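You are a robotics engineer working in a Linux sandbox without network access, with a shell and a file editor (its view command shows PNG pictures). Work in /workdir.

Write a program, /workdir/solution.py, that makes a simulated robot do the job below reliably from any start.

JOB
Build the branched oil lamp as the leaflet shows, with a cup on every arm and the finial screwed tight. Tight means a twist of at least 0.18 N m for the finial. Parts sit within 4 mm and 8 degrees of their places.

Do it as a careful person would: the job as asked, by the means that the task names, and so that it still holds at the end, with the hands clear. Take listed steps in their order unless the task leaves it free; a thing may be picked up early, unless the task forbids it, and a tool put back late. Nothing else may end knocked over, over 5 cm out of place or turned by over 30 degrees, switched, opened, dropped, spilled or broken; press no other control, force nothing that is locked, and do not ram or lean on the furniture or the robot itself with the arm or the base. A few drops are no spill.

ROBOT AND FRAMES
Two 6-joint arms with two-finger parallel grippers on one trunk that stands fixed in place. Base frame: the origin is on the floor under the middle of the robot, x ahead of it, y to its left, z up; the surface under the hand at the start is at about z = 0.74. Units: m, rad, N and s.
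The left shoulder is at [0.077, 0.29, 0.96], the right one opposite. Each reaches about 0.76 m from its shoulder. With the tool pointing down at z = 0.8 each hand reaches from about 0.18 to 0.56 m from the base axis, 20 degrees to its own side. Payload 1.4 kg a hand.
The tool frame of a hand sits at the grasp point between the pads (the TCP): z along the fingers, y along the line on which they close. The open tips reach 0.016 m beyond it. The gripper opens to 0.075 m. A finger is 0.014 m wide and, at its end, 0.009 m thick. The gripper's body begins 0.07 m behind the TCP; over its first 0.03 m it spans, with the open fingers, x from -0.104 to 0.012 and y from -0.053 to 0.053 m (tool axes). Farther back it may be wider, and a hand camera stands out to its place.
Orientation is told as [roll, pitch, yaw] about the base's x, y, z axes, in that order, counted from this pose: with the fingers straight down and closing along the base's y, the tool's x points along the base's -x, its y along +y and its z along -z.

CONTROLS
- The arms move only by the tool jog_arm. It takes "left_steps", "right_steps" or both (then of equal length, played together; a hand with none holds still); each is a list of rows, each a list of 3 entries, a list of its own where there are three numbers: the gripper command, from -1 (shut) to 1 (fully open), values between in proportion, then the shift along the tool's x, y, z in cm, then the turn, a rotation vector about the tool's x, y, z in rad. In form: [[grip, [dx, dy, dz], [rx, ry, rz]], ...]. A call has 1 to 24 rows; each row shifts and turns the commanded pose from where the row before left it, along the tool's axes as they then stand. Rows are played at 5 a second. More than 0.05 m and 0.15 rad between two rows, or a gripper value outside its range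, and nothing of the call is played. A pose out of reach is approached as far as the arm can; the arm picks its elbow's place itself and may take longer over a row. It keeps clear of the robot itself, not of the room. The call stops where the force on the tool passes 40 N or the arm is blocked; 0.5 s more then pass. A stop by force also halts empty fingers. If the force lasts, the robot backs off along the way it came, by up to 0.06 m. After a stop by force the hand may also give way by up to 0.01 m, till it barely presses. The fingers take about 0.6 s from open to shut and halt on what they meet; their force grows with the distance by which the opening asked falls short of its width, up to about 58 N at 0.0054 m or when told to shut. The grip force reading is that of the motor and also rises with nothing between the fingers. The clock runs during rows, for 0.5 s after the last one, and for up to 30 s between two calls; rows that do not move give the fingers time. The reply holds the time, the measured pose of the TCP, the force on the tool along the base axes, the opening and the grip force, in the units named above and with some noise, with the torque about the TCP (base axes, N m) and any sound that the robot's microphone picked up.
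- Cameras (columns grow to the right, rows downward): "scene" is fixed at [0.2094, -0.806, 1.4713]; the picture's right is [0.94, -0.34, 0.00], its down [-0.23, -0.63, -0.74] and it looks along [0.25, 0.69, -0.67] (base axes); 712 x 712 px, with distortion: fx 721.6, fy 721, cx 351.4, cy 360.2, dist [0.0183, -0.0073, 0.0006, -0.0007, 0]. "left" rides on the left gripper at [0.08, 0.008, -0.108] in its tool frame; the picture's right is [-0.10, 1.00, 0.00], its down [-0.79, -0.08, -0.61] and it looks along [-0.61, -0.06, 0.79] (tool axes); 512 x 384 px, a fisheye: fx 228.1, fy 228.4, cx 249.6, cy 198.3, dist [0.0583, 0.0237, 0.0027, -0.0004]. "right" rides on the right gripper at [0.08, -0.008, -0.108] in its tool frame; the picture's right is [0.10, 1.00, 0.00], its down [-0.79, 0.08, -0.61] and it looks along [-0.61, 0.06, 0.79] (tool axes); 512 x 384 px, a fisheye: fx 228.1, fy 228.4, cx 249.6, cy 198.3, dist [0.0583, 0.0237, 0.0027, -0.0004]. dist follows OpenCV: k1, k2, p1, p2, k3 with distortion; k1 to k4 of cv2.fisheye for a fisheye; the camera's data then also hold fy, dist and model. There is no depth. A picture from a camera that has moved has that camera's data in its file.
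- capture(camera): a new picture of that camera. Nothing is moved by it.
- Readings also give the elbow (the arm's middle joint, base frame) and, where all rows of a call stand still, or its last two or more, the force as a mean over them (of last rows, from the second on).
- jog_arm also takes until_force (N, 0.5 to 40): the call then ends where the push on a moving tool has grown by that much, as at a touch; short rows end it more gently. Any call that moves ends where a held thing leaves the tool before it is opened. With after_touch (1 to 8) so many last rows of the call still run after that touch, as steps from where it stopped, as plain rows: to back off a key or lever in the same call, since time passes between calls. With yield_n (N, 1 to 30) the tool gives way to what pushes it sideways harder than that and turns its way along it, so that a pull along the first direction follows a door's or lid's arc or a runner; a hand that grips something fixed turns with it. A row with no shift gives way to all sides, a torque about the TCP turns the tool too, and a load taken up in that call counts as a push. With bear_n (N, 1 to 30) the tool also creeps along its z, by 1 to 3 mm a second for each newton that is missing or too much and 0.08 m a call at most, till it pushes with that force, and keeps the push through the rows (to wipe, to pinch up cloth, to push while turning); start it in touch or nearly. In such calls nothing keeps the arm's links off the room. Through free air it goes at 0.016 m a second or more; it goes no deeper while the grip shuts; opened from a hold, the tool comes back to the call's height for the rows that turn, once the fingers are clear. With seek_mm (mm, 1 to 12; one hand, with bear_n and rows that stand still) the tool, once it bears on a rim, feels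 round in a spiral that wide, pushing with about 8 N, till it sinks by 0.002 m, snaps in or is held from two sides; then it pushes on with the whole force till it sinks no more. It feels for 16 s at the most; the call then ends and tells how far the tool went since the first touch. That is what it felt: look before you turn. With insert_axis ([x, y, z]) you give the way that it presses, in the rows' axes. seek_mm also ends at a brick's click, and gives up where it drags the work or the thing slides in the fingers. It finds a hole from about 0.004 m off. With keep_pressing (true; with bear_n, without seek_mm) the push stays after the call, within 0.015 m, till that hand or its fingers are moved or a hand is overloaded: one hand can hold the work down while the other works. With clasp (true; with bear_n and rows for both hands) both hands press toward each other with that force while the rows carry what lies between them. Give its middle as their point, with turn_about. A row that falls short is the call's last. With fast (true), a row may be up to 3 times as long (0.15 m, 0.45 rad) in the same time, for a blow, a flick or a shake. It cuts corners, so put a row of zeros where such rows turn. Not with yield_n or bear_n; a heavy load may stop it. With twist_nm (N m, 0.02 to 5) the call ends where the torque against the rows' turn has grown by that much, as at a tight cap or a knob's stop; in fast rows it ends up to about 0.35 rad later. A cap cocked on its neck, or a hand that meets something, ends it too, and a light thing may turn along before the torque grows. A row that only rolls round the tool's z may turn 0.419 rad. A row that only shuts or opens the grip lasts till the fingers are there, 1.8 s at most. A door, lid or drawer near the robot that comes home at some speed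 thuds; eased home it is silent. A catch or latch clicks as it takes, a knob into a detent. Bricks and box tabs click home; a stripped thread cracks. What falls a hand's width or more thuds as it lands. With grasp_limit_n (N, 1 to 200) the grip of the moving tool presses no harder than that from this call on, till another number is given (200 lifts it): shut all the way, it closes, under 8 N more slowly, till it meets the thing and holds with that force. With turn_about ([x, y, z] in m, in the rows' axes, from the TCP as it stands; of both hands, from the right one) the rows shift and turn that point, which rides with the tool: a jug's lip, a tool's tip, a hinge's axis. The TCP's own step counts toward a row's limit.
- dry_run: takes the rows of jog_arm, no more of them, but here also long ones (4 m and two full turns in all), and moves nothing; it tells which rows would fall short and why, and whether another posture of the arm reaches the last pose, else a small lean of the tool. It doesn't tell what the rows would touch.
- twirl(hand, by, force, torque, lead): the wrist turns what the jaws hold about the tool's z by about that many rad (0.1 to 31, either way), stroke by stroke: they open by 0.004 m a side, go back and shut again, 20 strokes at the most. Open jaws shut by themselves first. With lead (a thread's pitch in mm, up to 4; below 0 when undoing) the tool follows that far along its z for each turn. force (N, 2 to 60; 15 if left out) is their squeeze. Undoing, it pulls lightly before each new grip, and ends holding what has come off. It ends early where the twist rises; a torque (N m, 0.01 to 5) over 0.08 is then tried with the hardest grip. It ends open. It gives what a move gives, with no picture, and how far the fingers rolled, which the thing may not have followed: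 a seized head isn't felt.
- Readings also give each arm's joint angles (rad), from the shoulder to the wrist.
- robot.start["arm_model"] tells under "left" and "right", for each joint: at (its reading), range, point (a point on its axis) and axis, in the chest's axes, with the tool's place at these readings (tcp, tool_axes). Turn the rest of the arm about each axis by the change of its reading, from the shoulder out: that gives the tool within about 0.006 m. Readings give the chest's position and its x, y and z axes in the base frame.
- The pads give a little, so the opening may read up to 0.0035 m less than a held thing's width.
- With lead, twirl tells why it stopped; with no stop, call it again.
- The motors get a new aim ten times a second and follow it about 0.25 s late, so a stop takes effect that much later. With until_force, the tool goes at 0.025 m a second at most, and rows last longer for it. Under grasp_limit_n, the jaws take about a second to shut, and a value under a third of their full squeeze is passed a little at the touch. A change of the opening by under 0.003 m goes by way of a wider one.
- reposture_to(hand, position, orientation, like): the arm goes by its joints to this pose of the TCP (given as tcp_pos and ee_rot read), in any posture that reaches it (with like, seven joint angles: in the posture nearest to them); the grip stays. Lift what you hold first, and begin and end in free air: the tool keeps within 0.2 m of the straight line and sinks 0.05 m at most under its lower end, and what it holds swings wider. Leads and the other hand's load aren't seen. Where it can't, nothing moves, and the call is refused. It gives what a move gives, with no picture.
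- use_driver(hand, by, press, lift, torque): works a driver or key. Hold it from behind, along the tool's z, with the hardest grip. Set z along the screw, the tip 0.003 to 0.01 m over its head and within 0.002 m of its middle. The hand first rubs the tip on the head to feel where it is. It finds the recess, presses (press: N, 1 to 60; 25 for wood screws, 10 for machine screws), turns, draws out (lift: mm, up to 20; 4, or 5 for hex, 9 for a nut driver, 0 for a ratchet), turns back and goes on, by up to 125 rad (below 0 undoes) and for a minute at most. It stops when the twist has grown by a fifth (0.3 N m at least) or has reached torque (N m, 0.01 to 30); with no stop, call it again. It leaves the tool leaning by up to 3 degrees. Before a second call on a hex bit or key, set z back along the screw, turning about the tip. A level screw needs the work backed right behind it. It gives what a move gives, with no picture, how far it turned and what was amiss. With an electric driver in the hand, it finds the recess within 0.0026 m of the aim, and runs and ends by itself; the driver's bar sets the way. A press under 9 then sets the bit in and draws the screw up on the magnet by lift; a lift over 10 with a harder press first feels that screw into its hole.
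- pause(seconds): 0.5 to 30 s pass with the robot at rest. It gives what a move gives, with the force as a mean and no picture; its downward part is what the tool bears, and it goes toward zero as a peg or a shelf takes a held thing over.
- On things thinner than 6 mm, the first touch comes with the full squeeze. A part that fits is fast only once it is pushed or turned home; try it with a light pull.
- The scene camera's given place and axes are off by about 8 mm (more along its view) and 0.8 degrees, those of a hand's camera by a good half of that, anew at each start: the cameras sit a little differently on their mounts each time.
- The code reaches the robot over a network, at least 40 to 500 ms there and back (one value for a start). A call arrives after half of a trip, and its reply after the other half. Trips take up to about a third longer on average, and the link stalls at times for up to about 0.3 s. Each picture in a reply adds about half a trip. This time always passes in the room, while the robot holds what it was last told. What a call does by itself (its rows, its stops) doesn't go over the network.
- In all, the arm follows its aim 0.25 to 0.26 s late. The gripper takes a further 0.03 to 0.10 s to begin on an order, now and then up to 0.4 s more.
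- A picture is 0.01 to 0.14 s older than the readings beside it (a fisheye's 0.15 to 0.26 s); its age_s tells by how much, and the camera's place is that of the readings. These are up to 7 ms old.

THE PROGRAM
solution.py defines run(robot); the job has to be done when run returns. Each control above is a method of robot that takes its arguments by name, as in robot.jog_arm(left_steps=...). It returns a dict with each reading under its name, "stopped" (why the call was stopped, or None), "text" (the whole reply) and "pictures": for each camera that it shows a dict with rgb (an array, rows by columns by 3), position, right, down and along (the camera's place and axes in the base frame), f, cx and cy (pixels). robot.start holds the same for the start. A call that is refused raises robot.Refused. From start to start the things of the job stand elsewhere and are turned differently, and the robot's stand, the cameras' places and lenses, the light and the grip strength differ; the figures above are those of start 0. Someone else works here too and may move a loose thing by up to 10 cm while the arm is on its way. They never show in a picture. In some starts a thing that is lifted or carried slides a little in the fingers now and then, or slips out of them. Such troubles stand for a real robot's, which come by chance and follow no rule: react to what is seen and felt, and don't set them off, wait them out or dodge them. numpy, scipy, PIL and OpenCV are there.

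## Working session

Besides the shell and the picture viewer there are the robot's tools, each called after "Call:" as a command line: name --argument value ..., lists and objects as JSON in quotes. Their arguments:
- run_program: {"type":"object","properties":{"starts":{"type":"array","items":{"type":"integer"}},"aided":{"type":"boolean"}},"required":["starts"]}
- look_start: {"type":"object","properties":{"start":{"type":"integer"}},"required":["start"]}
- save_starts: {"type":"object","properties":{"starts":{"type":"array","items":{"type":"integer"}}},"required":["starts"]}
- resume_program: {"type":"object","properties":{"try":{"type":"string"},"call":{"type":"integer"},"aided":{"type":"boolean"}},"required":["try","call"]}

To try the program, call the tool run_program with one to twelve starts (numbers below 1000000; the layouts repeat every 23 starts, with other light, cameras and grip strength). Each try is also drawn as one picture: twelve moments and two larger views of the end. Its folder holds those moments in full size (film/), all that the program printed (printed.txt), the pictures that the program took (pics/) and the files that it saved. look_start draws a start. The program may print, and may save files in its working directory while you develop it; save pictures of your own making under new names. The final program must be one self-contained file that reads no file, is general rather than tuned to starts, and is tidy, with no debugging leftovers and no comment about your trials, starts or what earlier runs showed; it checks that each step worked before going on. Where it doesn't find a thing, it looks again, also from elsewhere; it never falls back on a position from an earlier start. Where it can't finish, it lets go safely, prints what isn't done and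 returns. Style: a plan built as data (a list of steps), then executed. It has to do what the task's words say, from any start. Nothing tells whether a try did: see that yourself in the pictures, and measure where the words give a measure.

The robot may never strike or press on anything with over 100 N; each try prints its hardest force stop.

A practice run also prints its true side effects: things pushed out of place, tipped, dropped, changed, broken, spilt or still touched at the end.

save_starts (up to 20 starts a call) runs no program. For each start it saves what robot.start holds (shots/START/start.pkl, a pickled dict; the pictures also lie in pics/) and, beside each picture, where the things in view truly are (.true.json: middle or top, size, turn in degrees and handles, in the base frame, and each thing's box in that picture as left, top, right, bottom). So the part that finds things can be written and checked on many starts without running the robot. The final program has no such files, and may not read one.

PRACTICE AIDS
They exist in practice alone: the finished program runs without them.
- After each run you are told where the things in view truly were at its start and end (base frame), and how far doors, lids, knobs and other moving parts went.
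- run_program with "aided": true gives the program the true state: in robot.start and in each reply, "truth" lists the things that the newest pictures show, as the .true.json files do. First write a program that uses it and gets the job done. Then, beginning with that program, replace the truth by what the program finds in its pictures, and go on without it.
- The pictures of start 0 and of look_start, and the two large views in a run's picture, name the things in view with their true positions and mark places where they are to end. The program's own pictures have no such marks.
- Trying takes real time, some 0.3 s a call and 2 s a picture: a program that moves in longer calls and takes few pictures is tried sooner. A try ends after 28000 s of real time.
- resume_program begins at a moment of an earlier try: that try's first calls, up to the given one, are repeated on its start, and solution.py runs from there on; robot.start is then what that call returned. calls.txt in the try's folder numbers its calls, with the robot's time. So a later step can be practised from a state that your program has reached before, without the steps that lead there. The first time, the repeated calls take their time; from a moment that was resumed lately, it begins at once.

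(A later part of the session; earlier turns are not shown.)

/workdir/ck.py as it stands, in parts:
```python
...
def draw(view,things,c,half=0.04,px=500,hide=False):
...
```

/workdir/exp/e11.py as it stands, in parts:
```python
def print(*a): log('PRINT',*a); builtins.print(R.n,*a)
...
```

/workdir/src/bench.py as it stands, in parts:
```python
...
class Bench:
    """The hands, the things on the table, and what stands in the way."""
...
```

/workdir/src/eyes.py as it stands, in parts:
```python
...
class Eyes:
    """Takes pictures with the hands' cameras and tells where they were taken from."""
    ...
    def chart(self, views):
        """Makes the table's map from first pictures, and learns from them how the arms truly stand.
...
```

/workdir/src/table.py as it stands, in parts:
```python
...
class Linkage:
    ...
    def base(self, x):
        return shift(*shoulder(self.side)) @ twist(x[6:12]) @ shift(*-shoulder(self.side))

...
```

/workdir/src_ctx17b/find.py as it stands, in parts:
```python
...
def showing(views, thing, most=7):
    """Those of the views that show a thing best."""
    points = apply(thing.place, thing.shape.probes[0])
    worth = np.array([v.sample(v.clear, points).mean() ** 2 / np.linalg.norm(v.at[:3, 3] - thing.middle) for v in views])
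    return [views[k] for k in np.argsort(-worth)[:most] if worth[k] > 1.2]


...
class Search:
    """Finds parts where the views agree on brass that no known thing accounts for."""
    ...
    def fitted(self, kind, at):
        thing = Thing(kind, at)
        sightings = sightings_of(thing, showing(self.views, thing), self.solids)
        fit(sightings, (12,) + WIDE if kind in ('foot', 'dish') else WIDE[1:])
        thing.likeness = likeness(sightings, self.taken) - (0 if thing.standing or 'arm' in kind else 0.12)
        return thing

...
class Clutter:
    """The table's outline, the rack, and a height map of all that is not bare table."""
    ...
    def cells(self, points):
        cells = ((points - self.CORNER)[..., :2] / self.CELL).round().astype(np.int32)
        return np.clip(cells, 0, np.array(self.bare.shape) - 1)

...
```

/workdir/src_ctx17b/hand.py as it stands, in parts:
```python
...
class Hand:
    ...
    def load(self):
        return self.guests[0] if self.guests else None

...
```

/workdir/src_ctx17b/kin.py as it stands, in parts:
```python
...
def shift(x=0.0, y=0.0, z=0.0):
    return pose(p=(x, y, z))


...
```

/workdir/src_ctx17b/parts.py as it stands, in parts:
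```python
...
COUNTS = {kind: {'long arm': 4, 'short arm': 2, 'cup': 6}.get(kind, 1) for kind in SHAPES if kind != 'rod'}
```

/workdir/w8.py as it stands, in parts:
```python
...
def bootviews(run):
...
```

```bash
cd /workdir; cp -r src src_ctx18a; cat src/bench.py; cat w9.py; cat w8.py
```

```text
# ---------------------------------------------------------------- what is known of the table

UNSEEN = np.vstack([box((250, 650), (-300, 200), (950, 958), 0.02).skin, box((200, 700), 1600, (810, 815), 0.03).skin,
                    box((0, 400), 1600, (0, 5), 0.03).placed(pose(spin(1, -1.08), (0.64, 0, 0.76))).skin])
ASTRAY = turned([(0, 0), (110, 0), (110, 225), (0, 225)], 0.015).skin       # where a lamp that was moved may have its rod
SPOTS = np.array([(x, y, TABLE) for x in (0.36, 0.6) for y in (-0.45, -0.15, 0.15, 0.45)])


class Bench:
    """The hands, the things on the table, and what stands in the way."""
    LOW, HIGH = np.array([0.12, -0.8, TABLE - 0.0325]), np.array([0.8, 0.8, TABLE + 0.07])

    def __init__(self, robot):
        self.hands = [Hand(robot, side) for side in SIDES]
        self.hands[0].other, self.hands[1].other = self.hands[::-1]
        self.eyes, self.things, self.rng = Eyes(robot, self.hands), [], np.random.default_rng(0)
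        self.fixed, self.last_seen, self.astray = Obstacles((UNSEEN, 0), (TRUNK, 0)), [], np.zeros((0, 3))
        self.lamp, self.yaw_known, self.tight, self.rack_moved, self.in_vain = None, False, False, False, 0
        self.latest, self.mishaps = [], []          # the newest pinch, and those after which a step went wrong

    def loose(self, kind=None):
        """The parts that are not on the lamp."""
        return [thing for thing in self.things if thing not in self.lamp.family and kind in (None, thing.kind)]

    def mounted(self, kind):
        return [thing for thing in self.lamp.family if thing.kind == kind] if self.lamp else []

    def held(self):
        return [hand.load for hand in self.hands if hand.load]

    def nearest_hands(self, point):
        return sorted(self.hands, key=lambda hand: np.linalg.norm(shoulder(hand.side) - point))

    def missing(self):
        return {kind: count - sum(thing.kind == kind for thing in self.things) for kind, count in COUNTS.items()}

    def solids(self, without=()):
        return [thing.solid for thing in self.things if thing not in without]

    def obstacles(self, without=()):
        return self.fixed + Obstacles((skin_of(self.solids(without)), 0), (self.astray, 0))

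    def around(self, hand, narrowly=False):
        """All that a hand has to keep clear of; the other arm gets a wider berth, unless there is no room for it."""
        return self.obstacles(hand.guests) + Obstacles((skin_of(hand.other.solids()), 0.002 if narrowly else 0.015))

    def go(self, hand, tool):
        """Brings a hand to a pose through free air; the other hand makes way if it has to, unless it holds a part out."""
        q = hand.linkage.joints(tool)[0]
        crowded = Obstacles((skin_of(hand.other.solids()), 0), table=False).room(hand.solids(q[None]))[0] < 0.025
        if crowded and not hand.other.load or not hand.travel(q, self.around(hand), True):
            if not hand.other.load:
                self.park(hand.other)
            if not hand.travel(q, self.around(hand, narrowly=True), True):
                raise Trouble(f'the {hand.side} hand finds no way')

    def park(self, hand):
        if np.abs(hand.q - PARKED).max() > 0.1 and not hand.travel(PARKED, self.around(hand)):
            hand.travel(PARKED, self.around(hand, narrowly=True))

    def spread_fingers(self, hand, opening):
        """Sets the opening of an empty hand; it moves away first, if its fingers would come close to something."""
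        now, then = (self.around(hand, True).room(hand.solids(hand.q[None], width))[0] for width in (None, opening))
        if then < min(now - 0.001, 0.014):
            self.park(hand)
        hand.grip(opening)

    def watch(self, hand, target, liking, distance=0.13, radius=0.03, avoid=Obstacles()):
        """A picture of a point from a direction that is liked; none if the hand finds no place for it."""
        obstacles = self.around(hand) + avoid
        solids = self.solids() * (radius < 0.1) + hand.other.solids(seen=True) + self.clutter.screens
        blockers = [(shape, at) for shape, at in solids if shape.depth(apply(inv(at), target)) > 0.012]
        for q, _ in zip(self.eyes.viewpoint(hand, target, obstacles, blockers, distance, liking, radius), range(3)):
            if hand.travel(q, obstacles):
                return [self.eyes.look(hand)]
        return []

    def look_round(self, target, bearings, rise, distance, radius):
        """Pictures of a point by the nearer hand, from several bearings about its own."""
        hand = self.nearest_hands(target)[0]
        toward, views = unit((shoulder(hand.side) - target) * (1, 1, 0)), []
        self.park(hand.other)
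        for bearing in bearings:
            liked = unit(spin(2, bearing) @ toward + rise * EZ)
            views += self.watch(hand, target, lambda directions: 6 * directions @ liked, distance, radius)
        return views

    def survey(self):
        """Looks all over the table, and finds the parts."""
        views = []
        for hand in self.hands:
            self.park(hand.other)
            views += [self.eyes.capture(hand) for q in SURVEY if hand.travel(q, self.around(hand))]
        self.park(self.hands[-1])
        views = self.eyes.chart(views)
        self.clutter = Clutter(views, self.hands[0].linkage.base(self.hands[0].linkage.numbers))
        self.search(views, self.LOW, self.HIGH)

    def search(self, views, low, high):
        """Finds missing parts in a box of space."""
        for thing in Search(views, self.solids(), self.clutter).run(low, high, self.missing()):
            self.clutter.erase(*thing.solid)
            thing.lay(thing.at)
            if thing.kind == 'foot':
                if self.lamp is None:
                    self.lamp = thing
                    Thing('rod', thing.at).put(thing, thing.at, spread(0.2, 0.1))
                self.lamp.lay(pose(self.lamp.at[:3, :3], np.r_[thing.at[:2, 3], TABLE]))
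                self.things, self.yaw_known = self.loose() + self.lamp.family, bool(self.mounted('cross hub'))
                self.align_lamp()
            else:
                self.things.append(thing)
                self.adopt(thing)
        self.clutter.update()
        self.fixed = Obstacles((self.clutter.points, 0.001), (apply(self.clutter.base, TRUNK), 0))

    def adopt(self, thing):
        """Counts a part that is found on its seat as mounted; so too one well down the rod, and the finial on its top."""
        highest = 0.012 if thing.kind == 'finial' else max(lead(thing.kind) - 0.035, 0.005)
        seats = free_seats(self, thing.kind)
        for host, seat in sorted(seats, key=lambda entry: gap(entry[0].place @ entry[1], thing.at)[1]):
            x, y, z = thing.middle - apply(host.place @ seat, thing.shape.middle)
            if np.hypot(x, y) < 0.008 and -0.01 < z < highest:
                self.tight, thing.seat = False, seat
                return thing.put(host, host.place @ seat, looseness(thing.kind))
        return None

    def find_missing(self):
        """Looks for missing parts where they were last seen, and then all over the table, unless that has failed thrice."""
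        near = self.last_seen or [SPOTS.mean(0)]
        spots = sorted(SPOTS, key=lambda spot: np.linalg.norm(spot - near, axis=1).min())
        for spot in self.last_seen + spots * (self.in_vain < 3):
            if self.rack_moved or any(self.missing().values()):
                views = self.look_round(spot, (-1.3, -0.5, 0.0, 0.5, 1.3), 1.2, 0.22, 0.1)
                if self.rack_moved:
                    self.clutter.find_rack(views)
                reach, self.rack_moved = np.array([0.19, 0.19, 1.0]), False
                self.search(views, np.maximum(spot - reach, self.LOW), np.minimum(spot + reach, self.HIGH))
                if self.lamp in self.things and np.linalg.norm(self.lamp.at[:3, 3] - spot) < 0.15:
                    self.search(views, self.lamp.at[:3, 3] - (0.15, 0.15, 0), self.lamp.at[:3, 3] + (0.15, 0.15, 0.28))
        self.last_seen, self.in_vain = [], (self.in_vain + 1) * any(self.missing().values())
        if self.lamp in self.things:
            self.astray = np.zeros((0, 3))

    def lose(self, thing):
        """Gives up the belief of where a thing is, but keeps clear of that place. The lamp is found again as a whole."""
        self.last_seen.append(np.r_[thing.middle[:2], TABLE])
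        if thing not in self.held():
            self.astray = np.vstack([self.astray, skin_of([member.solid for member in thing.family])]
                                    + [apply(thing.at, ASTRAY)] * (thing is self.lamp))
        self.things = [other for other in self.things if other not in thing.family]
        thing.put(None, thing.place, thing.doubt)

    def check_rack(self, view):
        """If a picture shows that the rack has been moved, it has to be found anew, and so have the parts on it."""
        if self.clutter.rack_gone(view):
            shape, at = self.clutter.rack[0]
            self.rack_moved, self.last_seen = True, [at[:3, 3]] + self.last_seen
            for thing in self.loose():
                if not thing.host and shape.depth(apply(inv(at), np.r_[thing.middle[:2], TABLE + 0.01])) < 0:
                    self.lose(thing)
            raise Trouble('the rack is not where it was')

    def align_lamp(self):
        """Looks at the lamp from two sides to learn just where it stands, and how its hubs are turned."""
        foot, family, tries = self.lamp, self.lamp.family, []
        views = self.look_round(apply(foot.at, 0.11 * EZ), (-0.7, 0.7), 0.7, 0.19, 0.1)
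        start = [thing.at for thing in family]
        for yaw in np.radians(np.arange(0, 360, 10) if self.mounted('cross hub') else [0]):
            foot.at = start[0] @ pose(spin(2, yaw))
            seen = self.refit(family[:2] + [thing for thing in family if thing.kind.endswith(('hub', 'arm'))], views, True)
            tries.append((borne_out(sum(seen.values(), [])), [thing.at for thing in family]))
            for thing, at in zip(family, start):
                thing.at = at
        for thing, at in zip(family, max(tries, key=lambda entry: entry[0])[1]):
            thing.at = at

    def refit(self, things, views, sweep=False, focus=None):
        """Fits things to new pictures, most of all about a point of focus; gives each thing's sightings."""
        seen = {}
        for thing in things:
            for link, _ in thing.chain:
                link.information = getattr(link, 'doubt', link.information)
            others = self.solids([thing]) + self.clutter.screens
            near = None if focus is None else apply(inv(thing.place), focus)
            seen[thing] = [Sighting(view, thing.shape, [(view, True)] + thing.chain,
                                    in_the_way(others, view, thing.middle, thing.shape.radius), thing.kind != 'rod', near)
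                           for view in views]
        fit(sum(seen.values(), []), SWEPT if sweep else SWEPT[2:], sweep)
        for hand in self.hands:
            if hand.view in views and np.abs(hand.view.q - hand.q).max() < 0.01:
                hand.trust(hand.view)
        return seen

    def confirm(self, thing, views):
        """Fits a thing to new pictures, from more first guesses if it has shifted; tells how surely it is there."""
        start, tries = thing.at, []
        doubt = np.linalg.cholesky(np.linalg.inv(thing.doubt))
        for attempt in range(36):
            thing.at = start @ twist(doubt @ self.rng.normal(0, 1.8 if attempt > 1 else 0, 6))
            sightings = sightings_of(thing, views, self.solids([thing]) + self.clutter.screens, fixed=True)
            thing.information = thing.doubt
            fit(sightings, SWEPT if attempt % 2 else WIDE, attempt % 2)
            tries.append((borne_out(sightings) + 0.1 * (attempt == 0), thing.at, [s.chain[0][0].at for s in sightings]))
            if max(entry[0] for entry in tries) > (0.75 if attempt < 10 else 0.5):
                break
        share, thing.at, cameras = max(tries, key=lambda entry: entry[0])
        before = [view.at for view in views]
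        if share > 0.2:
            for view, at in zip(views, cameras):
                if view is not thing.chain[0][0]:
                    view.at = at
            sightings = self.refit([thing], views)[thing]
            if borne_out(sightings) > 0.4 or likeness(sightings) > 0.35:
                return borne_out(sightings) + likeness(sightings) / 2
        thing.at = start
        for view, at in zip(views, before):
            view.at = at
        return 0.0

    def brass_at(self, thing, views):
        """From one where the pictures show brass all over a thing's place, to minus one; and at how many points."""
        points, seen = apply(thing.place, thing.shape.probes[0]), []
        screens = self.clutter.screens + [self.clutter.top] + [other.solid for other in self.things if other.kind == 'rod']
        for view in views:
            shown = view.sample(view.clear, points) > 0.9
            for shape, at in screens:
                shown &= ~shape.hides(apply(inv(at), points), apply(inv(at), view.at[:3, 3]))
            seen.extend(view.sample(widened(view.evidence, 2), points[shown]))
        return sum(seen) / (len(seen) + 5), len(seen)

    def gone(self, view):
        """The things on the table that a picture should show, and does not."""
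        eye = view.at[:3, 3]
        near = [thing for thing in self.things if thing.host is None and np.linalg.norm(thing.middle - eye) < 0.35]
        return [thing for thing in near for brass, count in [self.brass_at(thing, [view])] if count > 40 and brass < -0.3]
exec(open('/workdir/w8.py').read().split("if __name__")[0])
for run in sys.argv[1:]:
    t=time.process_time(); views,H=bootviews(run); E=Eyes(None,list(H.values()))
    placed=E.chart(views); t1=time.process_time()-t
    z=np.array([((h.linkage.numbers-Linkage.USUAL)/Linkage.DOUBT)[:18] for h in H.values()]); mf=[]
    for h in H.values():
        L=h.linkage; L.sightings=[v for v in placed if v.side==h.side]; mf.append(np.abs(L.misfit(L.numbers,*L.record())).max())
    C=Clutter(placed,H['left'].linkage.base(H['left'].linkage.numbers)); F=Search(placed,[],C).run(Bench.LOW,Bench.HIGH,COUNTS)
    ls=sorted((round(float(f.likeness),2),f.kind) for f in F)
    print(run[-3:],len(placed),'z %.1f misfit %.1f'%(np.abs(z).max(),max(mf)),'found',len(F),'mean %.2f'%np.mean([l for l,_ in ls]),'foot',[l for l,k in ls if k=='foot'],ls[:2],'%.0f+%.0f s'%(t1,time.process_time()-t-t1),flush=True)
exec(open('/workdir/ck.py').read())
log=lambda *a:None
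class FH:
    def __init__(s,side): s.side,s.linkage=side,Linkage(side)
def bootviews(run):
    d=f'/workdir/runs/{run}'; H={s:FH(s) for s in SIDES}; M=pickle.load(open(d+'/moves.pkl','rb'))
    caps=[int(l.split()[0]) for l in open(d+'/calls.txt') if 'capture' in l][:24]
    P=sorted(glob.glob(d+'/pics/*_[lr]*.png'),key=lambda p:int(p.split('/')[-1].split('_')[0]))[2:26]; views=[]; lens={}
    for n,p in zip(caps,P):
        side=p.split('_')[-1][:-4]; j=json.load(open(p[:-3]+'json')); j['rgb']=cv2.imread(p)[...,::-1].copy()
        q=[m for m in M if m['n']<n and m['side']==side][-1]['q']; L=H[side].linkage
        v=View(j,lens.setdefault(side,Lens(j)),L.tool(q)@L.mount,side); v.q=q; v.name='%s%d'%(side[0],len(views))
        o=[s for s in SIDES if s!=side][0]; qo=[m for m in M if m['n']<n and m['side']==o][-1]['q']; F=H[o].linkage.frames(qo)
        covered=np.zeros(v.hidden.shape,np.uint8); own=gripper(side,L.tool(q),0.075,True)
        for shape,at in own[:2]+own[4:]+[(s,L.frames(q)[k]) for k,s in LIMBS]+gripper(o,F[5],0.075,True)+[(s,F[k]) for k,s in LIMBS]:
            X=apply(inv(v.at)@at,shape.skin); X=X[X[:,2]>0.15*np.linalg.norm(X,axis=1)]
            if len(X)>2: cv2.fillConvexPoly(covered,cv2.convexHull(v.lens.project(X).round().astype(np.int32)),1)
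        v.hidden=cv2.dilate(covered,np.ones((7,7),np.uint8))>0; views.append(v)
    return views,H
def report(views,H,placed):
    print(len(placed),'not placed',[v.name for v in views if v not in placed],[np.degrees(h.linkage.numbers[:6]).round(1) for h in H.values()])
    for h in H.values():
        L=h.linkage; L.sightings=[v for v in placed if v.side==h.side]; print('  misfit',np.abs(L.misfit(L.numbers,*L.record())).reshape(-1,6).max(1).round(1), 'z',((L.numbers-L.USUAL)/L.DOUBT)[:18].round(1))
if __name__=='__main__':
  for run in sys.argv[1:]:
    views,H=bootviews(run); E=Eyes(None,list(H.values()))
    _loc=TableMap.locate
    def locate(s,v,wide=False):
        a=v.at; r=_loc(s,v,wide)
        if r and os.environ.get('V'): print('   ',v.name,len(v.marks[0]),(untwist(inv(a)@v.at)*U).round(1))
        return r
    TableMap.locate=locate
    placed=E.chart(views); TableMap.locate=_loc; print(run); report(views,H,placed)
    if os.environ.get('V'):
        C=Clutter(placed,np.eye(4)); F=Search(placed,[],C).run(Bench.LOW,Bench.HIGH,COUNTS)
        print(len(F),[(f.kind,(f.middle*1e3).round().tolist()[:2],round(float(f.likeness),2)) for f in F])
```

```bash
cd /workdir; cat src/job.py; cat src/eyes.py
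```

```text
# ---------------------------------------------------------------- the steps of the job

def cheapest(plans):
    return min(plans, key=lambda plan: plan[0], default=None)


def next_move(bench, thing, grace):
    """The next move of a part on a way to its seat, by one hand or by both: a skill and its arguments, or None."""
    hands = [thing.host] if thing.host else bench.nearest_hands(thing.middle)
    direct = cheapest(plan for hand in hands for plan in plan_direct(bench, hand, thing, grace))
    if direct:
        way = direct[1]
        return (seat, way) if thing.host else (pick, way.hand, thing, way.grasps)
    for giver in hands * bool(thing.kind in HUBS or thing.fallen or thing.host):
        passing = plan_pass(bench, giver, thing, grace)
        if passing:
            return (hand_over, giver, *passing[1:]) if thing.host else (pick, giver, thing, passing[0])
    return None


def leads_on(bench, thing, place):
    """Whether a part would have a way to its seat if it lay at this place."""
    now = thing.host, thing.place, thing.doubt
    thing.lay(place)
    move = next_move(bench, thing, 0.0)
    thing.put(*now)
    return move is not None


def choose_staging(bench, thing, zones, grace, due):
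    """A hand, grasp, place and lean to put a part down with. For one that is due, dead ends are added to the zones."""
    plans = []
    for _ in range(8):
        best = cheapest((cost, hand, *plan) for hand in ([thing.host] if thing.host else bench.hands)
                        for cost, *plan in plan_stagings(bench, hand, thing, zones, grace))
        if not best:
            break
        place = lain(thing, *best[3:])
        if not due or leads_on(bench, thing, place):
            return best[1:]
        plans.append(best[1:])
        zones.append((apply(place, thing.shape.middle),) * 2 + (-0.01,))
    return plans[0] if plans else None


def stage(bench, thing, zones=(), grace=0.0, due=False):
    """Puts a part in a free and handy place, outside the lamp's room and these zones; tells whether there was a way."""
    narrow = lamp_zones(bench) + list(zones)
    if thing.host is None:
        plan = choose_staging(bench, thing, narrow, grace, due)
        if not plan:
            return False
        pick(bench, plan[0], thing, plan[1])
    plan = choose_staging(bench, thing, narrow, 0.0, due) or choose_staging(bench, thing, lamp_zones(bench), 0.0, False)
    if not plan:
        raise Trouble(f'there is no room to put the {thing.kind} down')
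    put_down(bench, thing.host, *plan[2:])
    return True


def clear_one(bench, zones, but=None):
    """Takes one part out of some zones, the deepest that can be taken; tells whether there was one."""
    depths = {thing: leeway(zones, skin_of([thing.solid])).min() for thing in bench.loose() if thing is not but}
    return any(stage(bench, thing, zones) for thing in sorted(depths, key=depths.get) if depths[thing] < 0)


def find_parts(bench):
    """Finds all parts. One that does not sit surely in the fingers is put down, to be found anew."""
    if bench.eyes.map is None:
        bench.survey()
    bench.find_missing()
    if bench.missing()['foot']:
        raise Trouble('the foot is not to be seen')
    for thing in bench.held():
        if not thing.host.sure:
            stage(bench, thing)


def place_foot(bench):
    """Clears the workplace and the way there, and slides the foot to it. Once parts are on it, less will do."""
    for attempt in range(5):
        distance, turn = (0.05, 0.28) if bench.mounted('dish') or attempt > 2 else (0.02, 0.2)
        place = bench.lamp.at
        if bench.yaw_known and np.linalg.norm(place[:3, 3] - workplace(bench)) < distance and askew(place) < turn:
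            return
        for thing in bench.held():
            stage(bench, thing)
        for _ in range(16):
            if not clear_one(bench, lamp_zones(bench)):
                break
        best = cheapest((cost, hand, grasp, end) for hand in bench.hands for cost, grasp, end in plan_slides(bench, hand))
        if best:
            slide(bench, *best[1:])
    if not bench.mounted('cross hub'):
        raise Trouble('the foot has not come to its place')


def make_way(bench, things, kind):
    """Moves something so that one of these parts may get to its seat; tells whether anything could be moved."""
    if bench.held():
        return stage(bench, things[0], due=things[0].kind == kind)
    return (clear_one(bench, lamp_zones(bench))
            or any(stage(bench, thing, [(thing.middle, thing.middle, 0.0)], grace, True)
                   for grace in (0.0, 0.002, 0.004) for thing in things)
            or any(clear_one(bench, [approach_zone(thing)], thing) for thing in things))


def mount(bench, kind, count):
    """Brings the number of parts of a kind on the lamp up to this count. With each detour it gets less choosy."""
    detours = 0
    for _ in range(14):
        if len(bench.mounted(kind)) >= count:
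            return
        things = bench.held() or sorted(bench.loose(kind), key=lambda part: np.linalg.norm(part.middle - bench.lamp.middle))
        graces = (0.0, 0.002) if bench.held() else [np.clip(0.0007 * (detours - 1), 0, 0.002)]
        moves = (next_move(bench, thing, grace) for grace in graces for thing in things if thing.kind == kind)
        skill, *arguments = next(filter(None, moves), [None])
        if skill:
            skill(bench, *arguments)
        elif make_way(bench, things, kind):
            detours += 1
        else:
            raise Trouble(f'no {kind} can be taken')
    raise Trouble(f'the {kind} does not get to its seat')


def tighten_finial(bench):
    """Takes hold of the finial once more, unless it is known to be tight."""
    finial = bench.mounted('finial')[0]
    if not bench.tight:
        grasps = Grasps.drawn('finial', bench.rng, True)
        best = cheapest(plan for hand in bench.hands for plan in plan_mounts(bench, hand, finial, grasps, 0.001))
        if best:
            way = best[1]
            finial.at = pose(way.seats[:3, :3], finial.at[:3, 3])
            reach_for(bench, way.hand, finial, way.grasps)
            take_hold(bench, way.hand, finial, way.grasps)
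            if screw(bench, way):
                release(bench, way)
    if not bench.tight:
        raise Trouble('the finial is not tight')


def inspect(bench):
    """Makes sure that all cups are still on their arms, and takes the hands away."""
    views = bench.look_round(apply(bench.lamp.at, 0.16 * EZ), (-0.9, 0.0, 0.9), 0.6, 0.22, 0.12)
    for cup in bench.mounted('cup'):
        check_seat(bench, cup, views, 0.003)
    for hand in bench.hands:
        bench.park(hand)


LEAFLET = [('dish', 1), ('short baluster', 1), ('cross hub', 1), ('long arm', 4), ('cup', 4), ('tall baluster', 1),
           ('straight hub', 1), ('short arm', 2), ('cup', 2), ('bowl', 1), ('finial', 1)]
ORDER = [kind for kind, count in LEAFLET for _ in range(count)]
PLAN = ([('find the parts', find_parts, ()), ('place the foot', place_foot, ())]
        + [(f'mount {kind} {ORDER[:k + 1].count(kind)} of {COUNTS[kind]}', mount, (kind, ORDER[:k + 1].count(kind)))
           for k, kind in enumerate(ORDER)]
        + [('tighten the finial', tighten_finial, ()), ('inspect the lamp', inspect, ())])
SETBACKS = 12                       # how often one step may go wrong


def leave(bench):
    """Puts down what the hands hold, and takes them away."""
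    for hand in bench.hands:
        try:
            if hand.load:
                stage(bench, hand.load)
            bench.park(hand)
        except (Trouble, hand.robot.Refused) as trouble:
            print(f'leaving: {trouble}')


def take_note(bench, trouble):
    """Draws the lessons from a setback. A hold that has seen two of them is not trusted any more."""
    if isinstance(trouble, Slip):
        bench.lose(trouble.thing)
    bench.mishaps, bench.latest = bench.mishaps + bench.latest, []
    for hand in bench.hands:
        hand.mishaps += 1
        hand.sure = hand.sure and hand.mishaps < 2


def carry_out(bench, plan):
    """Carries out the steps in order. After a setback it begins again: a step that is already done costs nothing."""
    setbacks, done, furthest = [0] * len(plan), 0, 0
    while done < len(plan):
        name, step, arguments = plan[done]
        try:
            step(bench, *arguments)
            done += 1
        except (Trouble, bench.eyes.robot.Refused) as trouble:
            print(f'{name}: {trouble}')
            take_note(bench, trouble)
            setbacks[done] += 1
            if setbacks[done] == SETBACKS:
                leave(bench)
                return [name for name, _, _ in plan[done:]]
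            done = 0
        if done > furthest:
            furthest, bench.mishaps, bench.latest = done, [], []
    return []


def run(robot):
    undone = carry_out(Bench(robot), PLAN)
    print('Not done: ' + ', '.join(undone) if undone else 'The lamp is built.')


# ---------------------------------------------------------------- looking

SURVEY = np.radians([[52, -3, 99, 60, 109, 72], [-3, 8, 101, 50, 109, 82], [-20, 10, 95, 56, 103, 105],
                     [28, 9, 88, 57, 85, -11], [24, 7, 92, 51, 69, -79], [10, -9, 112, 37, 60, -103],
                     [-18, 1, 110, 47, 61, -103], [-26, 10, 115, 36, 101, -106], [-53, -3, 116, 64, 73, -59],
                     [-46, 7, 112, 37, 67, -87], [-28, -5, 112, 53, 59, -44], [-36, 8, 119, 29, 71, -28]])
PARKED = np.radians([-50, -10, 100, 65, 90, 0])


class Eyes:
    """Takes pictures with the hands' cameras and tells where they were taken from."""

    def __init__(self, robot, hands):
        self.robot, self.hands, self.map = robot, hands, None

    def capture(self, hand):
        picture = self.robot.capture(camera=hand.side)['pictures'][hand.side]
        view = View(picture, hand.lens, hand.place, hand.side)
        view.q, hand.view = hand.q, view
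        own = hand.solids(seen=True)
        covered = np.zeros(view.hidden.shape, np.uint8)
        for shape, at in own[:2] + own[4:] + hand.other.solids(seen=True):
            X = apply(inv(view.at) @ at, shape.skin)
            X = X[X[:, 2] > 0.15 * np.linalg.norm(X, axis=1)]
            if len(X) > 2:
                cv2.fillConvexPoly(covered, cv2.convexHull(view.lens.project(X).round().astype(np.int32)), 1)
        view.hidden = cv2.dilate(covered, np.ones((7, 7), np.uint8)) > 0
        return view

    def chart(self, views):
        """Makes the table's map from first pictures, and learns from them how the arms truly stand.

        The map grows from one picture. It is warped while the arms are not known, so it is then begun once more."""
        placed = []
        for lap in range(5):
            placed = placed if lap > 1 else [max(views[:4], key=lambda v: v.table().sum())]
            self.map, before = TableMap(placed), len(placed)
            for view in views:
                if view not in placed:
                    linkage = self.hands[SIDES.index(view.side)].linkage
                    view.at, view.information = linkage.tool(view.q) @ linkage.mount, spread(15, 3)
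            for least in (40, 40, 20, 10):
                for view in views:
                    if view not in placed and self.map.locate(view, True, least):
                        self.map.add(view)
                        placed.append(view)
            if len(placed) < 4 or (lap > 2 and len(placed) == before):
                break
            self.map.adjust(placed)
            for hand in self.hands:
                hand.linkage.sightings = [v for v in placed if v.side == hand.side]
            calibrate([hand.linkage for hand in self.hands if hand.linkage.sightings])
            placed = [v for hand in self.hands for v in hand.linkage.believable()]
        if any(len(hand.linkage.sightings) < 5 for hand in self.hands):
            self.map = None
            raise Trouble('the pictures of the table do not fit together')
        self.map = TableMap(placed)
        for view in placed:
            view.information = spread(0.4, 0.08)
        for hand in self.hands:
            hand.linkage.sightings = []
        return placed

    def look(self, hand):
        """A new picture; where the table tells its place, the hand's place is corrected too."""
        view = self.glance(hand, SWEPT[0])
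        if self.map.locate(view):
            hand.trust(view)
        return view

    def glance(self, hand, roam=5):
        """A new picture from where the joints' readings put the camera, of things whose places are well known."""
        view = self.capture(hand)
        view.information, view.roam = spread(2, 0.4), roam
        return view

    def viewpoint(self, hand, target, obstacles, blockers, distance, liking, radius=0.03):
        """Joint angles from which the hand's camera sees the target freely, from a direction that is liked."""
        rng, n = hand.rng, 20000
        q = rng.uniform(Q_LOW + 0.15, Q_HIGH - 0.15, (n, 6))
        q[:, :3], q[:, 3] = (0, 0, 1.5), rng.uniform(-1.0, 2.1, n)
        heading = np.arctan2(*(target - shoulder(hand.side))[1::-1])
        q[:, 0] = -SIGN[hand.side] * heading + rng.uniform(-0.7, 0.7, n)
        cameras, span = forward(hand.side, q) @ hand.linkage.mount, distance * (1 + 1.1 * rng.random(n) ** 1.5)
        rim, pixels = np.minimum(radius / span * 228, 70), rng.uniform((-230, -190), (230, 20), (n, 2))
        framed = (np.linalg.norm(pixels, axis=1) < 255 - rim) & (np.abs(pixels[:, 1] + 85) < 105 - rim)
        framed &= (pixels[:, 1] < -35 - rim) | (np.abs(pixels[:, 0]) > 85 + rim)
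        toward = -np.einsum('nij,nj->ni', cameras[:, :3, :3], hand.lens.rays(pixels + (253, 195)))
        cameras[:, :3, 3] = target + span[:, None] * toward
        q, reach = hand.linkage.joints(cameras @ inv(hand.linkage.mount))
        cost = np.log(span / distance) - liking(toward) + 0.5 * np.linalg.norm((q - hand.q) * hand.LEVER, axis=1)
        order = np.nonzero(framed & (reach > 0.12) & (cameras[:, 2, 3] > TABLE + 0.035))[0]
        probes = target + np.vstack([np.zeros(3), 0.25 * radius * np.eye(3), -0.25 * radius * np.eye(3)[:2]])
        for batch in np.array_split(order[np.argsort(cost[order])], 1 + len(order) // 100):
            for k in batch[hand.room(obstacles, q[batch], 0.015, 0.014) > 0.014]:
                eye = cameras[k, :3, 3]
                if not any(shape.hides(apply(inv(at), probes), apply(inv(at), eye)).any() for shape, at in blockers):
                    yield q[k]
```

```bash
cd /workdir; export OMP_NUM_THREADS=1; cat > x1.py <<'E'
exec(open('/workdir/w8.py').read().split("if __name__")[0])
run=sys.argv[1]
views,H=bootviews(run); E=Eyes(None,list(H.values())); placed=E.chart(views)
C=Clutter(placed,H['left'].linkage.base(H['left'].linkage.numbers))
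_m=Search.match; _f=Search.fitted
def m(s,kind,posture,corner,cells):
    r=_m(s,kind,posture,corner,cells)
    if kind=='foot': print('  match foot',posture,(corner*1e3).round(),cells.shape,(cells>0.5).sum(),round(float(r[0]),2),(r[1][:3,3]*1e3).round())
    return r
def f(s,kind,at):
    t=_f(s,kind,at)
    if kind in('foot','dish') or t.shape.radius>0.04 and 'arm' not in kind: print('  fitted',kind,(at[:3,3]*1e3).round(),(t.at[:3,3]*1e3).round(),round(float(t.likeness),2))
    return t
Search.match=m; Search.fitted=f
F=Search(placed,[],C).run(Bench.LOW,Bench.HIGH,COUNTS)
print(len(F),[(f.kind,(f.middle*1e3).round().tolist()[:2],round(float(f.likeness),2)) for f in F])
E
python3 x1.py 031_start128; grep -i foot runs/031_start128/log.txt | head; cat src/parts.py | head -40
```

```text
  match foot usual [249. 354. 696.] (34, 26, 38) 921 0.56 [293. 373. 740.]
  match foot usual [284.  84. 731.] (34, 52, 22) 1360 0.63 [325. 122. 740.]
  match foot usual [ 369. -361.  731.] (62, 60, 34) 21969 1.07 [ 438. -296.  740.]
  fitted dish [ 446. -287.  740.] [ 443. -289.  740.] 0.68
  match foot usual [394. -81. 731.] (72, 76, 36) 24340 1.26 [482.  20. 740.]
  fitted foot [482.  20. 740.] [486.  21. 740.] 0.09
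  fitted dish [500.  18. 740.] [491.  14. 740.] 0.13
  fitted dish [498.  14. 742.] [488.  12. 740.] 0.12
  fitted dish [500.  18. 739.] [492.  17. 740.] 0.12
  match foot usual [ 419. -141.  731.] (34, 34, 28) 2684 0.65 [ 451. -107.  740.]
  match foot usual [459. 439. 731.] (40, 24, 22) 1191 0.62 [485. 457. 740.]
  match foot usual [ 484. -511.  731.] (40, 34, 28) 4651 0.74 [ 532. -472.  740.]
  match foot usual [589.  49. 731.] (54, 42, 20) 1744 0.64 [637.  81. 740.]
  match foot usual [594. 204. 731.] (44, 30, 32) 3106 0.62 [651. 255. 740.]
  match foot usual [624. 284. 731.] (46, 30, 30) 3639 0.64 [679. 326. 740.]
  match foot usual [ 694. -311.  731.] (46, 36, 34) 6503 0.64 [ 776. -271.  740.]
19 [('short baluster', [641.0, -23.0], 0.95), ('cup', [340.0, 270.0], 0.89), ('cross hub', [531.0, -469.0], 0.86), ('cup', [431.0, 178.0], 0.86), ('straight hub', [458.0, -100.0], 0.84), ('cup', [547.0, 152.0], 0.83), ('cup', [676.0, 319.0], 0.8), ('cup', [645.0, 240.0], 0.79), ('cup', [537.0, -157.0], 0.78), ('short arm', [295.0, 390.0], 0.76), ('long arm', [654.0, 94.0], 0.75), ('tall baluster', [348.0, -159.0], 0.74), ('long arm', [325.0, 144.0], 0.73), ('bowl', [764.0, -266.0], 0.71), ('finial', [608.0, -107.0], 0.69), ('long arm', [389.0, 390.0], 0.69), ('short arm', [508.0, 471.0], 0.68), ('dish', [443.0, -289.0], 0.68), ('long arm', [469.0, 385.0], 0.65)]
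55|123   fit foot [-0.1  0.2 -0.1  0.   0.   0.1] l=0.71 s=0.80/99,0.98/132 | rod [-0.1  0.1 -0.1  0.1  0.   0.1] l=-0.01 s=0.45/238,0.54/234 loc [1, 1]
55|123 == place the foot
111|252   fit foot [-0.1 -0.   0.  -0.   0.  -0. ] l=0.28 s=0.42/269 loc [1]
111|252   fit foot [-0.1  0.1  0.   0.   0.  -0.2] l=0.28 s=0.44/268 | rod [-0.1 -0.1  0.   0.1  0.  -0.2] l=-0.01 s=0.47/152 loc [1]
113|257   fit foot [ 0.1 -0.2  0.  -0.  -0.  -0. ] l=0.23 s=0.50/255 loc [1]
113|257   fit foot [ 0.  -0.   0.   0.  -0.  -0.4] l=0.23 s=0.52/257 | rod [-0.  -0.1  0.   0.  -0.  -0.4] l=-0.02 s=0.40/110 loc [1]
126|287   fit foot [-1.  -0.6 -0.  -0.  -0.   0.2] l=0.48 s=0.89/100,0.80/75 | rod [-1.3 -0.5 -0.  -0.1 -0.1  0.2] l=-0.04 s=0.37/288,0.49/318 loc [1, 1]
419|1019 == place the foot
694|1731 == place the foot
1232|3005 == place the foot


# ---------------------------------------------------------------- the parts (mm; each stands on its origin)

SOCKET = 21.0


def arm_bends(reach):
    return np.array([(0, 6.7), (0.326 * reach, 17.3), (0.62 * reach, 7), (reach - 5.5, 7), (reach - 1.6, 8.6),
                     (reach, 12.5), (reach, 21.5)])


def lamp_arm(reach):
    """An arm; its origin is where the block sits on the hub, and x points to the cup."""
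    bends, shape = arm_bends(reach), box(7, 7, (-15.7, 0)) + box(11.2, 11.2, (0, 15.1))
    for a, b in zip(bends, bends[1:]):
        shape += tube(a, b, 3.45)
    seat = turned([(0, 21), (5, 21), (9.4, 22.7), (9.4, 24.5), (2.8, 24.5), (2.8, 32), (0, 32)])
    return (shape + seat.placed(shift(x=reach / 1000))).tidied()


def hub(lobes):
    turns = [pose(spin(2, 2 * np.pi * k / lobes)) for k in range(lobes)]
    lobe = [(26.2, -11.1), (28.2, -10.3), (29.1, -8.2), (29.1, 8.2), (28.2, 10.3), (26.2, 11.1), (11.1, 11.1)]
    corners = np.vstack([lobe[:7 if lobes == 4 else 6] @ T[:2, :2].T for T in turns])
    body = sum((box(58, 22, (0, 18)).placed(T) for T in turns[:lobes // 2]), Shape()).tidied()
    holes = sum((square_hole(SOCKET, 7.7, 18).placed(T) for T in turns), square_hole(0, 8.9, 18))
    return Shape(body.solids, body.skin, prism_edges(corners, 0, 17.7)) + holes


def rod(side=8.0, taper=195.6, neck=201.8, top=217.6):
    square = np.array([(-1, -1), (1, -1), (1, 1), (-1, 1)]) / 2
    cone = np.vstack([np.c_[square * side, [taper] * 4], np.c_[square * 5.8, [neck] * 4]]) / 1000
    thread = turned([(0, neck), (3.7, neck), (3.7, top - 1.2), (2.7, top), (0, top)])
    return (box(side, side, (23, taper)) + convex(cone) + thread).tidied()


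SHAPES = {
    'foot': turned([(0, 0), (73, 0), (73, 7.5), (45, 15), (14, 24), (0, 24)], 0.006),
    'rod': rod(),
```

```bash
cd /workdir; export OMP_NUM_THREADS=1; cat ck.py; cat src/fit.py | head -150; grep -n "foot" runs/031_start128/printed.txt | head -3; ls runs/031_start128 | head -30
```

```text
exec(open('/workdir/dev.py').read())
import glob
_cwd=os.getcwd(); os.makedirs('/workdir/runs/tmp',exist_ok=True); os.chdir('/workdir/runs/tmp')
exec(open('/workdir/exp/dbg.py').read()); LOGF=sys.stdout
class _R: n=0; t=0; wait=0
R=_R()
def load(run,name):
    d=statics()
    class Un(pickle.Unpickler):
        def persistent_load(s,k): return d[k]
    import gzip
    R.n,obj=Un(gzip.open(glob.glob(f'/workdir/runs/{run}*/ck_{name}.pkl')[0],'rb')).load()
    b=obj[0]; C=b.clutter
    if not hasattr(C,'base'):
        C.base=b.hands[0].linkage.base(b.hands[0].linkage.numbers); b.astray=np.zeros((0,3)); b.fixed=Obstacles((C.points,0.001),(apply(C.base,TRUNK),0))
    C.__dict__.pop('screens',None); b.__dict__.setdefault('rack_moved',False)
    for h in b.hands:
        if h.view: h.view.__dict__.setdefault('roam',12)
    return obj
def draw(view,things,c,half=0.04,px=500,hide=False):
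    c=apply(inv(view.at),c); z=unit(c); y=unit(EY-z*(z@EY)); x=np.cross(y,z)
    u,w=np.meshgrid(*[np.linspace(-half,half,px)]*2)
    im=cv2.remap(view.rgb,view.lens.project(c+u[...,None]*x+w[...,None]*y).astype(np.float32),None,cv2.INTER_CUBIC)
    for (shape,at),col in zip(things,[(0,255,0),(0,255,255),(255,0,255),(255,255,255)]*9):
        T=inv(view.at)@at; eye=inv(T)[:3,3]; e=shape.edges
        facing=np.einsum('nki,ni->nk',e[:,2:],unit(eye-e[:,0])); k=(facing[:,0]*facing[:,1]<0)|(shape.sharp&(facing.min(1)>0.2))
        d=apply(T,e[k,0]); d=d*(np.linalg.norm(c)/(d@z))[:,None]
        for a,b in ((np.c_[d@x,d@y]+half)*(px-1)/2/half).round().astype(int):
            if 0<=a<px-1 and 0<=b<px-1: im[b:b+2,a:a+2]=col
    return im
def views_of(run,bench,lo,hi,locate=True):
    d=glob.glob(f'/workdir/runs/{run}*')[0]; out=[]
    for e in pickle.load(open(d+'/views.pkl','rb')):
        if lo<=e['n']<=hi:
            im=cv2.imread(f"{d}/views/{e['n']:04d}.png",-1); h=[h for h in bench.hands if h.side==e['side']][0]
            v=View({'rgb':im[...,2::-1].copy()},h.lens,e['at'],e['side']); v.hidden=im[...,3]<255; v.q=e['q']; v.n=e['n']; v.information=spread(2,0.4)
            if locate: bench.eyes.map.locate(v)
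            out.append(v)
    return out


# ---------------------------------------------------------------- fitting shapes to pictures

WIDE = (8, 5, 3, 2)                 # how far (pixels) edges are sought, round by round, from a poor first guess
SWEPT = (12, 5, 3, 2)               # the same, if the first round sweeps the whole shape over the picture


class Sighting:
    """A shape in a picture. Its pose in the camera is a chain of uncertain poses, some of them inverted.

    Given a focus, a point of the shape, the edges near it count most."""

    def __init__(self, view, shape, chain, blockers=(), brass=True, focus=None):
        self.view, self.shape, self.chain, self.blockers, self.brass = view, shape, chain, blockers, brass
        self.focus, self.support, self.count = focus, 0.0, 0

    def links(self):
        return [inv(link.at) if inverted else link.at for link, inverted in self.chain]

    def relative(self):
        T = np.eye(4)
        for link in self.links():
            T = T @ link
        return T

    def choose(self, most=400):
        """Picks the edge samples that the camera should see: outlines and sharp creases."""
        T, edges, lens = self.relative(), self.shape.edges, self.view.lens
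        eye = inv(T)[:3, 3]
        facing = np.einsum('nki,ni->nk', edges[:, 2:], unit(eye - edges[:, 0]))
        rim = facing[:, 0] * facing[:, 1] < 0
        index = np.nonzero(rim | (self.shape.sharp & (facing.min(1) > 0.2)))[0]
        index = index[sample(self.view.clear, lens.project(apply(T, edges[index, 0]))) > 0.9]
        index = index[np.linspace(0, len(index) - 1, min(len(index), most)).astype(int)]
        outward = unit(edges[index, 2] + edges[index, 3])
        keep = ~self.shape.hides(edges[index, 0] + 0.0004 * outward, eye)
        index, outward = index[keep], outward[keep]
        for shape, at in self.blockers:
            if not len(index):
                break
            back = inv(at) @ self.view.at
            keep = ~shape.hides(apply(back @ T, edges[index, 0] + 0.001 * outward), back[:3, 3], 0.0007)
            index, outward = index[keep], outward[keep]
        self.index, self.outward, self.rim = index, outward, rim[index]

    def search(self, reach, sweep=False):
        """Looks across each chosen edge, this many pixels each way, for the edge in the picture; or for all at once."""
        T, edges, lens = self.relative(), self.shape.edges[self.index], self.view.lens
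        at, rates = pixel_rates(lens, apply(T, edges[:, 0]))
        along, out = (np.einsum('nij,nj->ni', rates, d @ T[:3, :3].T) for d in (edges[:, 1], self.outward))
        across = unit(along[:, ::-1] * (1, -1) + 1e-9)
        across *= np.where((across * out).sum(1) < 0, -1, 1)[:, None]
        self.across, self.share = across, np.minimum(np.linalg.norm(along, axis=1) * 0.002 / 3, 1)
        if self.focus is not None:
            self.share /= 1 + (np.linalg.norm(edges[:, 0] - self.focus, axis=1) / 0.04) ** 2
        outline = self.rim & self.brass
        if sweep:
            at, reach = at + self.sweep(at, min(reach, self.view.roam), outline), 4
        offsets = np.arange(-np.ceil(reach) - 2, np.ceil(reach) + 2.1, 0.5)
        line = (at[:, None] + offsets[:, None] * across[:, None]).reshape(-1, 2)
        shade = sample(self.view.shades, line).reshape(len(at), len(offsets), 4)
        offset, self.strength, self.bare = locate_edges(shade, offsets, reach, outline)
        self.found = at + offset[:, None] * across

    def sweep(self, at, reach, outline):
        """The shift (pixels) that lays all the edges at once best on those of the picture."""
        shifts = np.mgrid[-reach:reach + 1, -reach:reach + 1].reshape(2, -1).T
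        inner, outer = (sample(self.view.shades, (at + side * self.across + shifts[:, None]).reshape(-1, 2))
                        for side in (-1, 1))
        rise = (inner - outer).reshape(len(shifts), len(at), 4)
        score = np.minimum(np.linalg.norm(rise[..., :3], axis=-1) / 0.15, 1) + outline * rise[..., 3]
        return shifts[np.argmax(score @ self.share / (self.share.sum() + 3) - 0.15 * (shifts ** 2).sum(1) / reach ** 2)]

    def misses(self):
        """How far (pixels) the model's edges lie from the found ones, and the rates of that for each link."""
        links, X = self.links(), self.shape.edges[self.index, 0]
        inner = []
        for link in links[::-1]:
            inner.append(X)
            X = apply(link, X)
        at, rates = pixel_rates(self.view.lens, X)
        row, J = np.einsum('ni,nij->nj', self.across, rates), []
        for (_, inverted), link, local in zip(self.chain, links, inner[::-1]):
            if inverted:
                J.append(-np.c_[row, np.cross(apply(link, local), row)])
            row = row @ link[:3, :3]
            if not inverted:
                J.append(np.c_[row, np.cross(local, row)])
        return ((at - self.found) * self.across).sum(1), J


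def locate_edges(shade, offsets, reach, outline):
    """The likeliest edge on each line of samples: its offset, its strength, and whether brass ends there."""
    rise = shade[:, 2:] - shade[:, :-2]
    offsets, n = offsets[1:-1], np.arange(len(shade))
    brass = shade[..., 3]
    bare = outline & (brass[:, len(offsets) // 2:].min(1) < 0.3) & (brass[:, :len(offsets) // 2 + 2].max(1) > 0.6)
    fading = np.sqrt(2 * np.maximum(-rise[..., 3], 0) * np.maximum(rise[..., 2] - rise[..., 1], 0))
    score = np.where(bare[:, None], fading, np.linalg.norm(rise[..., :3], axis=-1))
    peak = (score[:, 1:-1] >= score[:, :-2]) & (score[:, 1:-1] > score[:, 2:]) & (np.abs(offsets[1:-1]) <= reach)
    rank = np.sqrt(score[:, 1:-1]) * peak * np.exp(-(offsets[1:-1] / reach) ** 2)
    k = rank.argmax(1) + 1
    low, top, high = score[n, k - 1], score[n, k], score[n, k + 1]
    fraction = np.clip((low - high) / (2 * (low + high) - 4 * top - 1e-9), -0.5, 0.5)
    return offsets[k] + 0.5 * fraction, top * peak[n, k - 1], bare


def fit(sightings, reaches=(5, 3, 2), sweep=False):
    """Moves all uncertain poses of the sightings till the edges agree; updates what is known of them."""
    unknowns = list({id(link): link for s in sightings for link, _ in s.chain}.values())
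    place = {id(link): slice(6 * k, 6 * k + 6) for k, link in enumerate(unknowns)}
    priors = [link.at for link in unknowns]
    for reach in reaches:
        for s in sightings:
            s.choose()
        sightings = [s for s in sightings if len(s.index)]
        for s in sightings:
            s.search(reach, sweep and reach == reaches[0])
        for scale in (reach / 2, reach / 3, reach / 4):
            H, pull = np.zeros((6 * len(unknowns),) * 2), np.zeros(6 * len(unknowns))
            for link, prior in zip(unknowns, priors):
                k = place[id(link)]
                H[k, k], pull[k] = link.information, link.information @ untwist(inv(prior) @ link.at)
            for s in sightings:
                miss, rates = s.misses()
                J = np.zeros((len(miss), len(pull)))
                for (link, _), rate in zip(s.chain, rates):
                    J[:, place[id(link)]] += rate
                trust = np.clip(s.strength / np.where(s.bare, 0.12, 0.08), 0, 1) ** 2
                weight = s.share * trust / (1 + (miss / scale) ** 2) ** 2 / np.where(s.bare, 0.7, 0.8) ** 2
                H += J.T @ (J * weight[:, None])
                pull += J.T @ (miss * weight)
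                s.count, s.support = len(miss), (trust * (np.abs(miss) < 0.9)).sum() / max(len(miss), 1)
            step = -np.linalg.solve(H, pull)
            for link in unknowns:
                link.at = link.at @ twist(step[place[id(link)]])
    doubt = np.linalg.inv(H)
    for link in unknowns:
        link.information = np.linalg.inv(doubt[place[id(link)], place[id(link)]])


def borne_out(sightings):
    """The share of a fitted thing's edges that the pictures show; a half where too little of it can be seen."""
    return (sum(s.support * s.count for s in sightings) + 6) / (sum(s.count for s in sightings) + 12)
calls.txt
ck_1219.pkl
ck_407.pkl
ck_685.pkl
ck_boot.pkl
film
film.png
log.txt
moves.pkl
ov
pics
printed.txt
solution.py
views
views.pkl
```

```bash
cd /workdir; export OMP_NUM_THREADS=1; cat > x2.py <<'E'
exec(open('/workdir/w8.py').read().split("if __name__")[0])
run=sys.argv[1]
views,H=bootviews(run); E=Eyes(None,list(H.values())); placed=E.chart(views)
C=Clutter(placed,H['left'].linkage.base(H['left'].linkage.numbers))
S=Search(placed,[],C)
at=shift(0.482,0.020,0.74)
t=S.fitted('foot',at); print(t.at[:3,3],t.likeness)
vs=showing(placed,t)
ims=[draw(v,[(t.shape,t.at)],t.middle,0.11,380) for v in vs[:6]]
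while len(ims)<6: ims.append(ims[0]*0)
cv2.imwrite('/workdir/v/m.png',np.vstack([np.hstack(ims[:3]),np.hstack(ims[3:])])[...,::-1])
b=load(run,'boot')[0]; print(b.lamp.at[:3,3])
for dx in (-.02,-.01,0,.01,.02):
    print([ (lambda t:(tuple((t.at[:2,3]*1e3).round().astype(int).tolist()),round(float(t.likeness),2)))(S.fitted('foot',shift(0.482+dx,0.020+dy,0.74))) for dy in (-.02,-.01,0,.01,.02)])
E
python3 x2.py 031_start128
```

```text
[0.49 0.02 0.74] 0.4276675397229313
[0.49 0.02 0.74]
[((485, 21), 0.6), ((485, 21), 0.61), ((485, 21), 0.66), ((485, 21), 0.65), ((485, 21), 0.64)]
[((485, 20), 0.66), ((485, 21), 0.65), ((485, 21), 0.63), ((485, 21), 0.67), ((485, 21), 0.6)]
[((485, 21), 0.64), ((485, 21), 0.38), ((485, 21), 0.43), ((485, 21), 0.67), ((485, 21), 0.66)]
[((485, 21), 0.56), ((485, 21), 0.64), ((485, 21), 0.65), ((485, 21), 0.66), ((485, 21), 0.66)]
[((485, 20), 0.34), ((485, 21), 0.65), ((485, 21), 0.66), ((485, 21), 0.65), ((485, 21), 0.59)]
```

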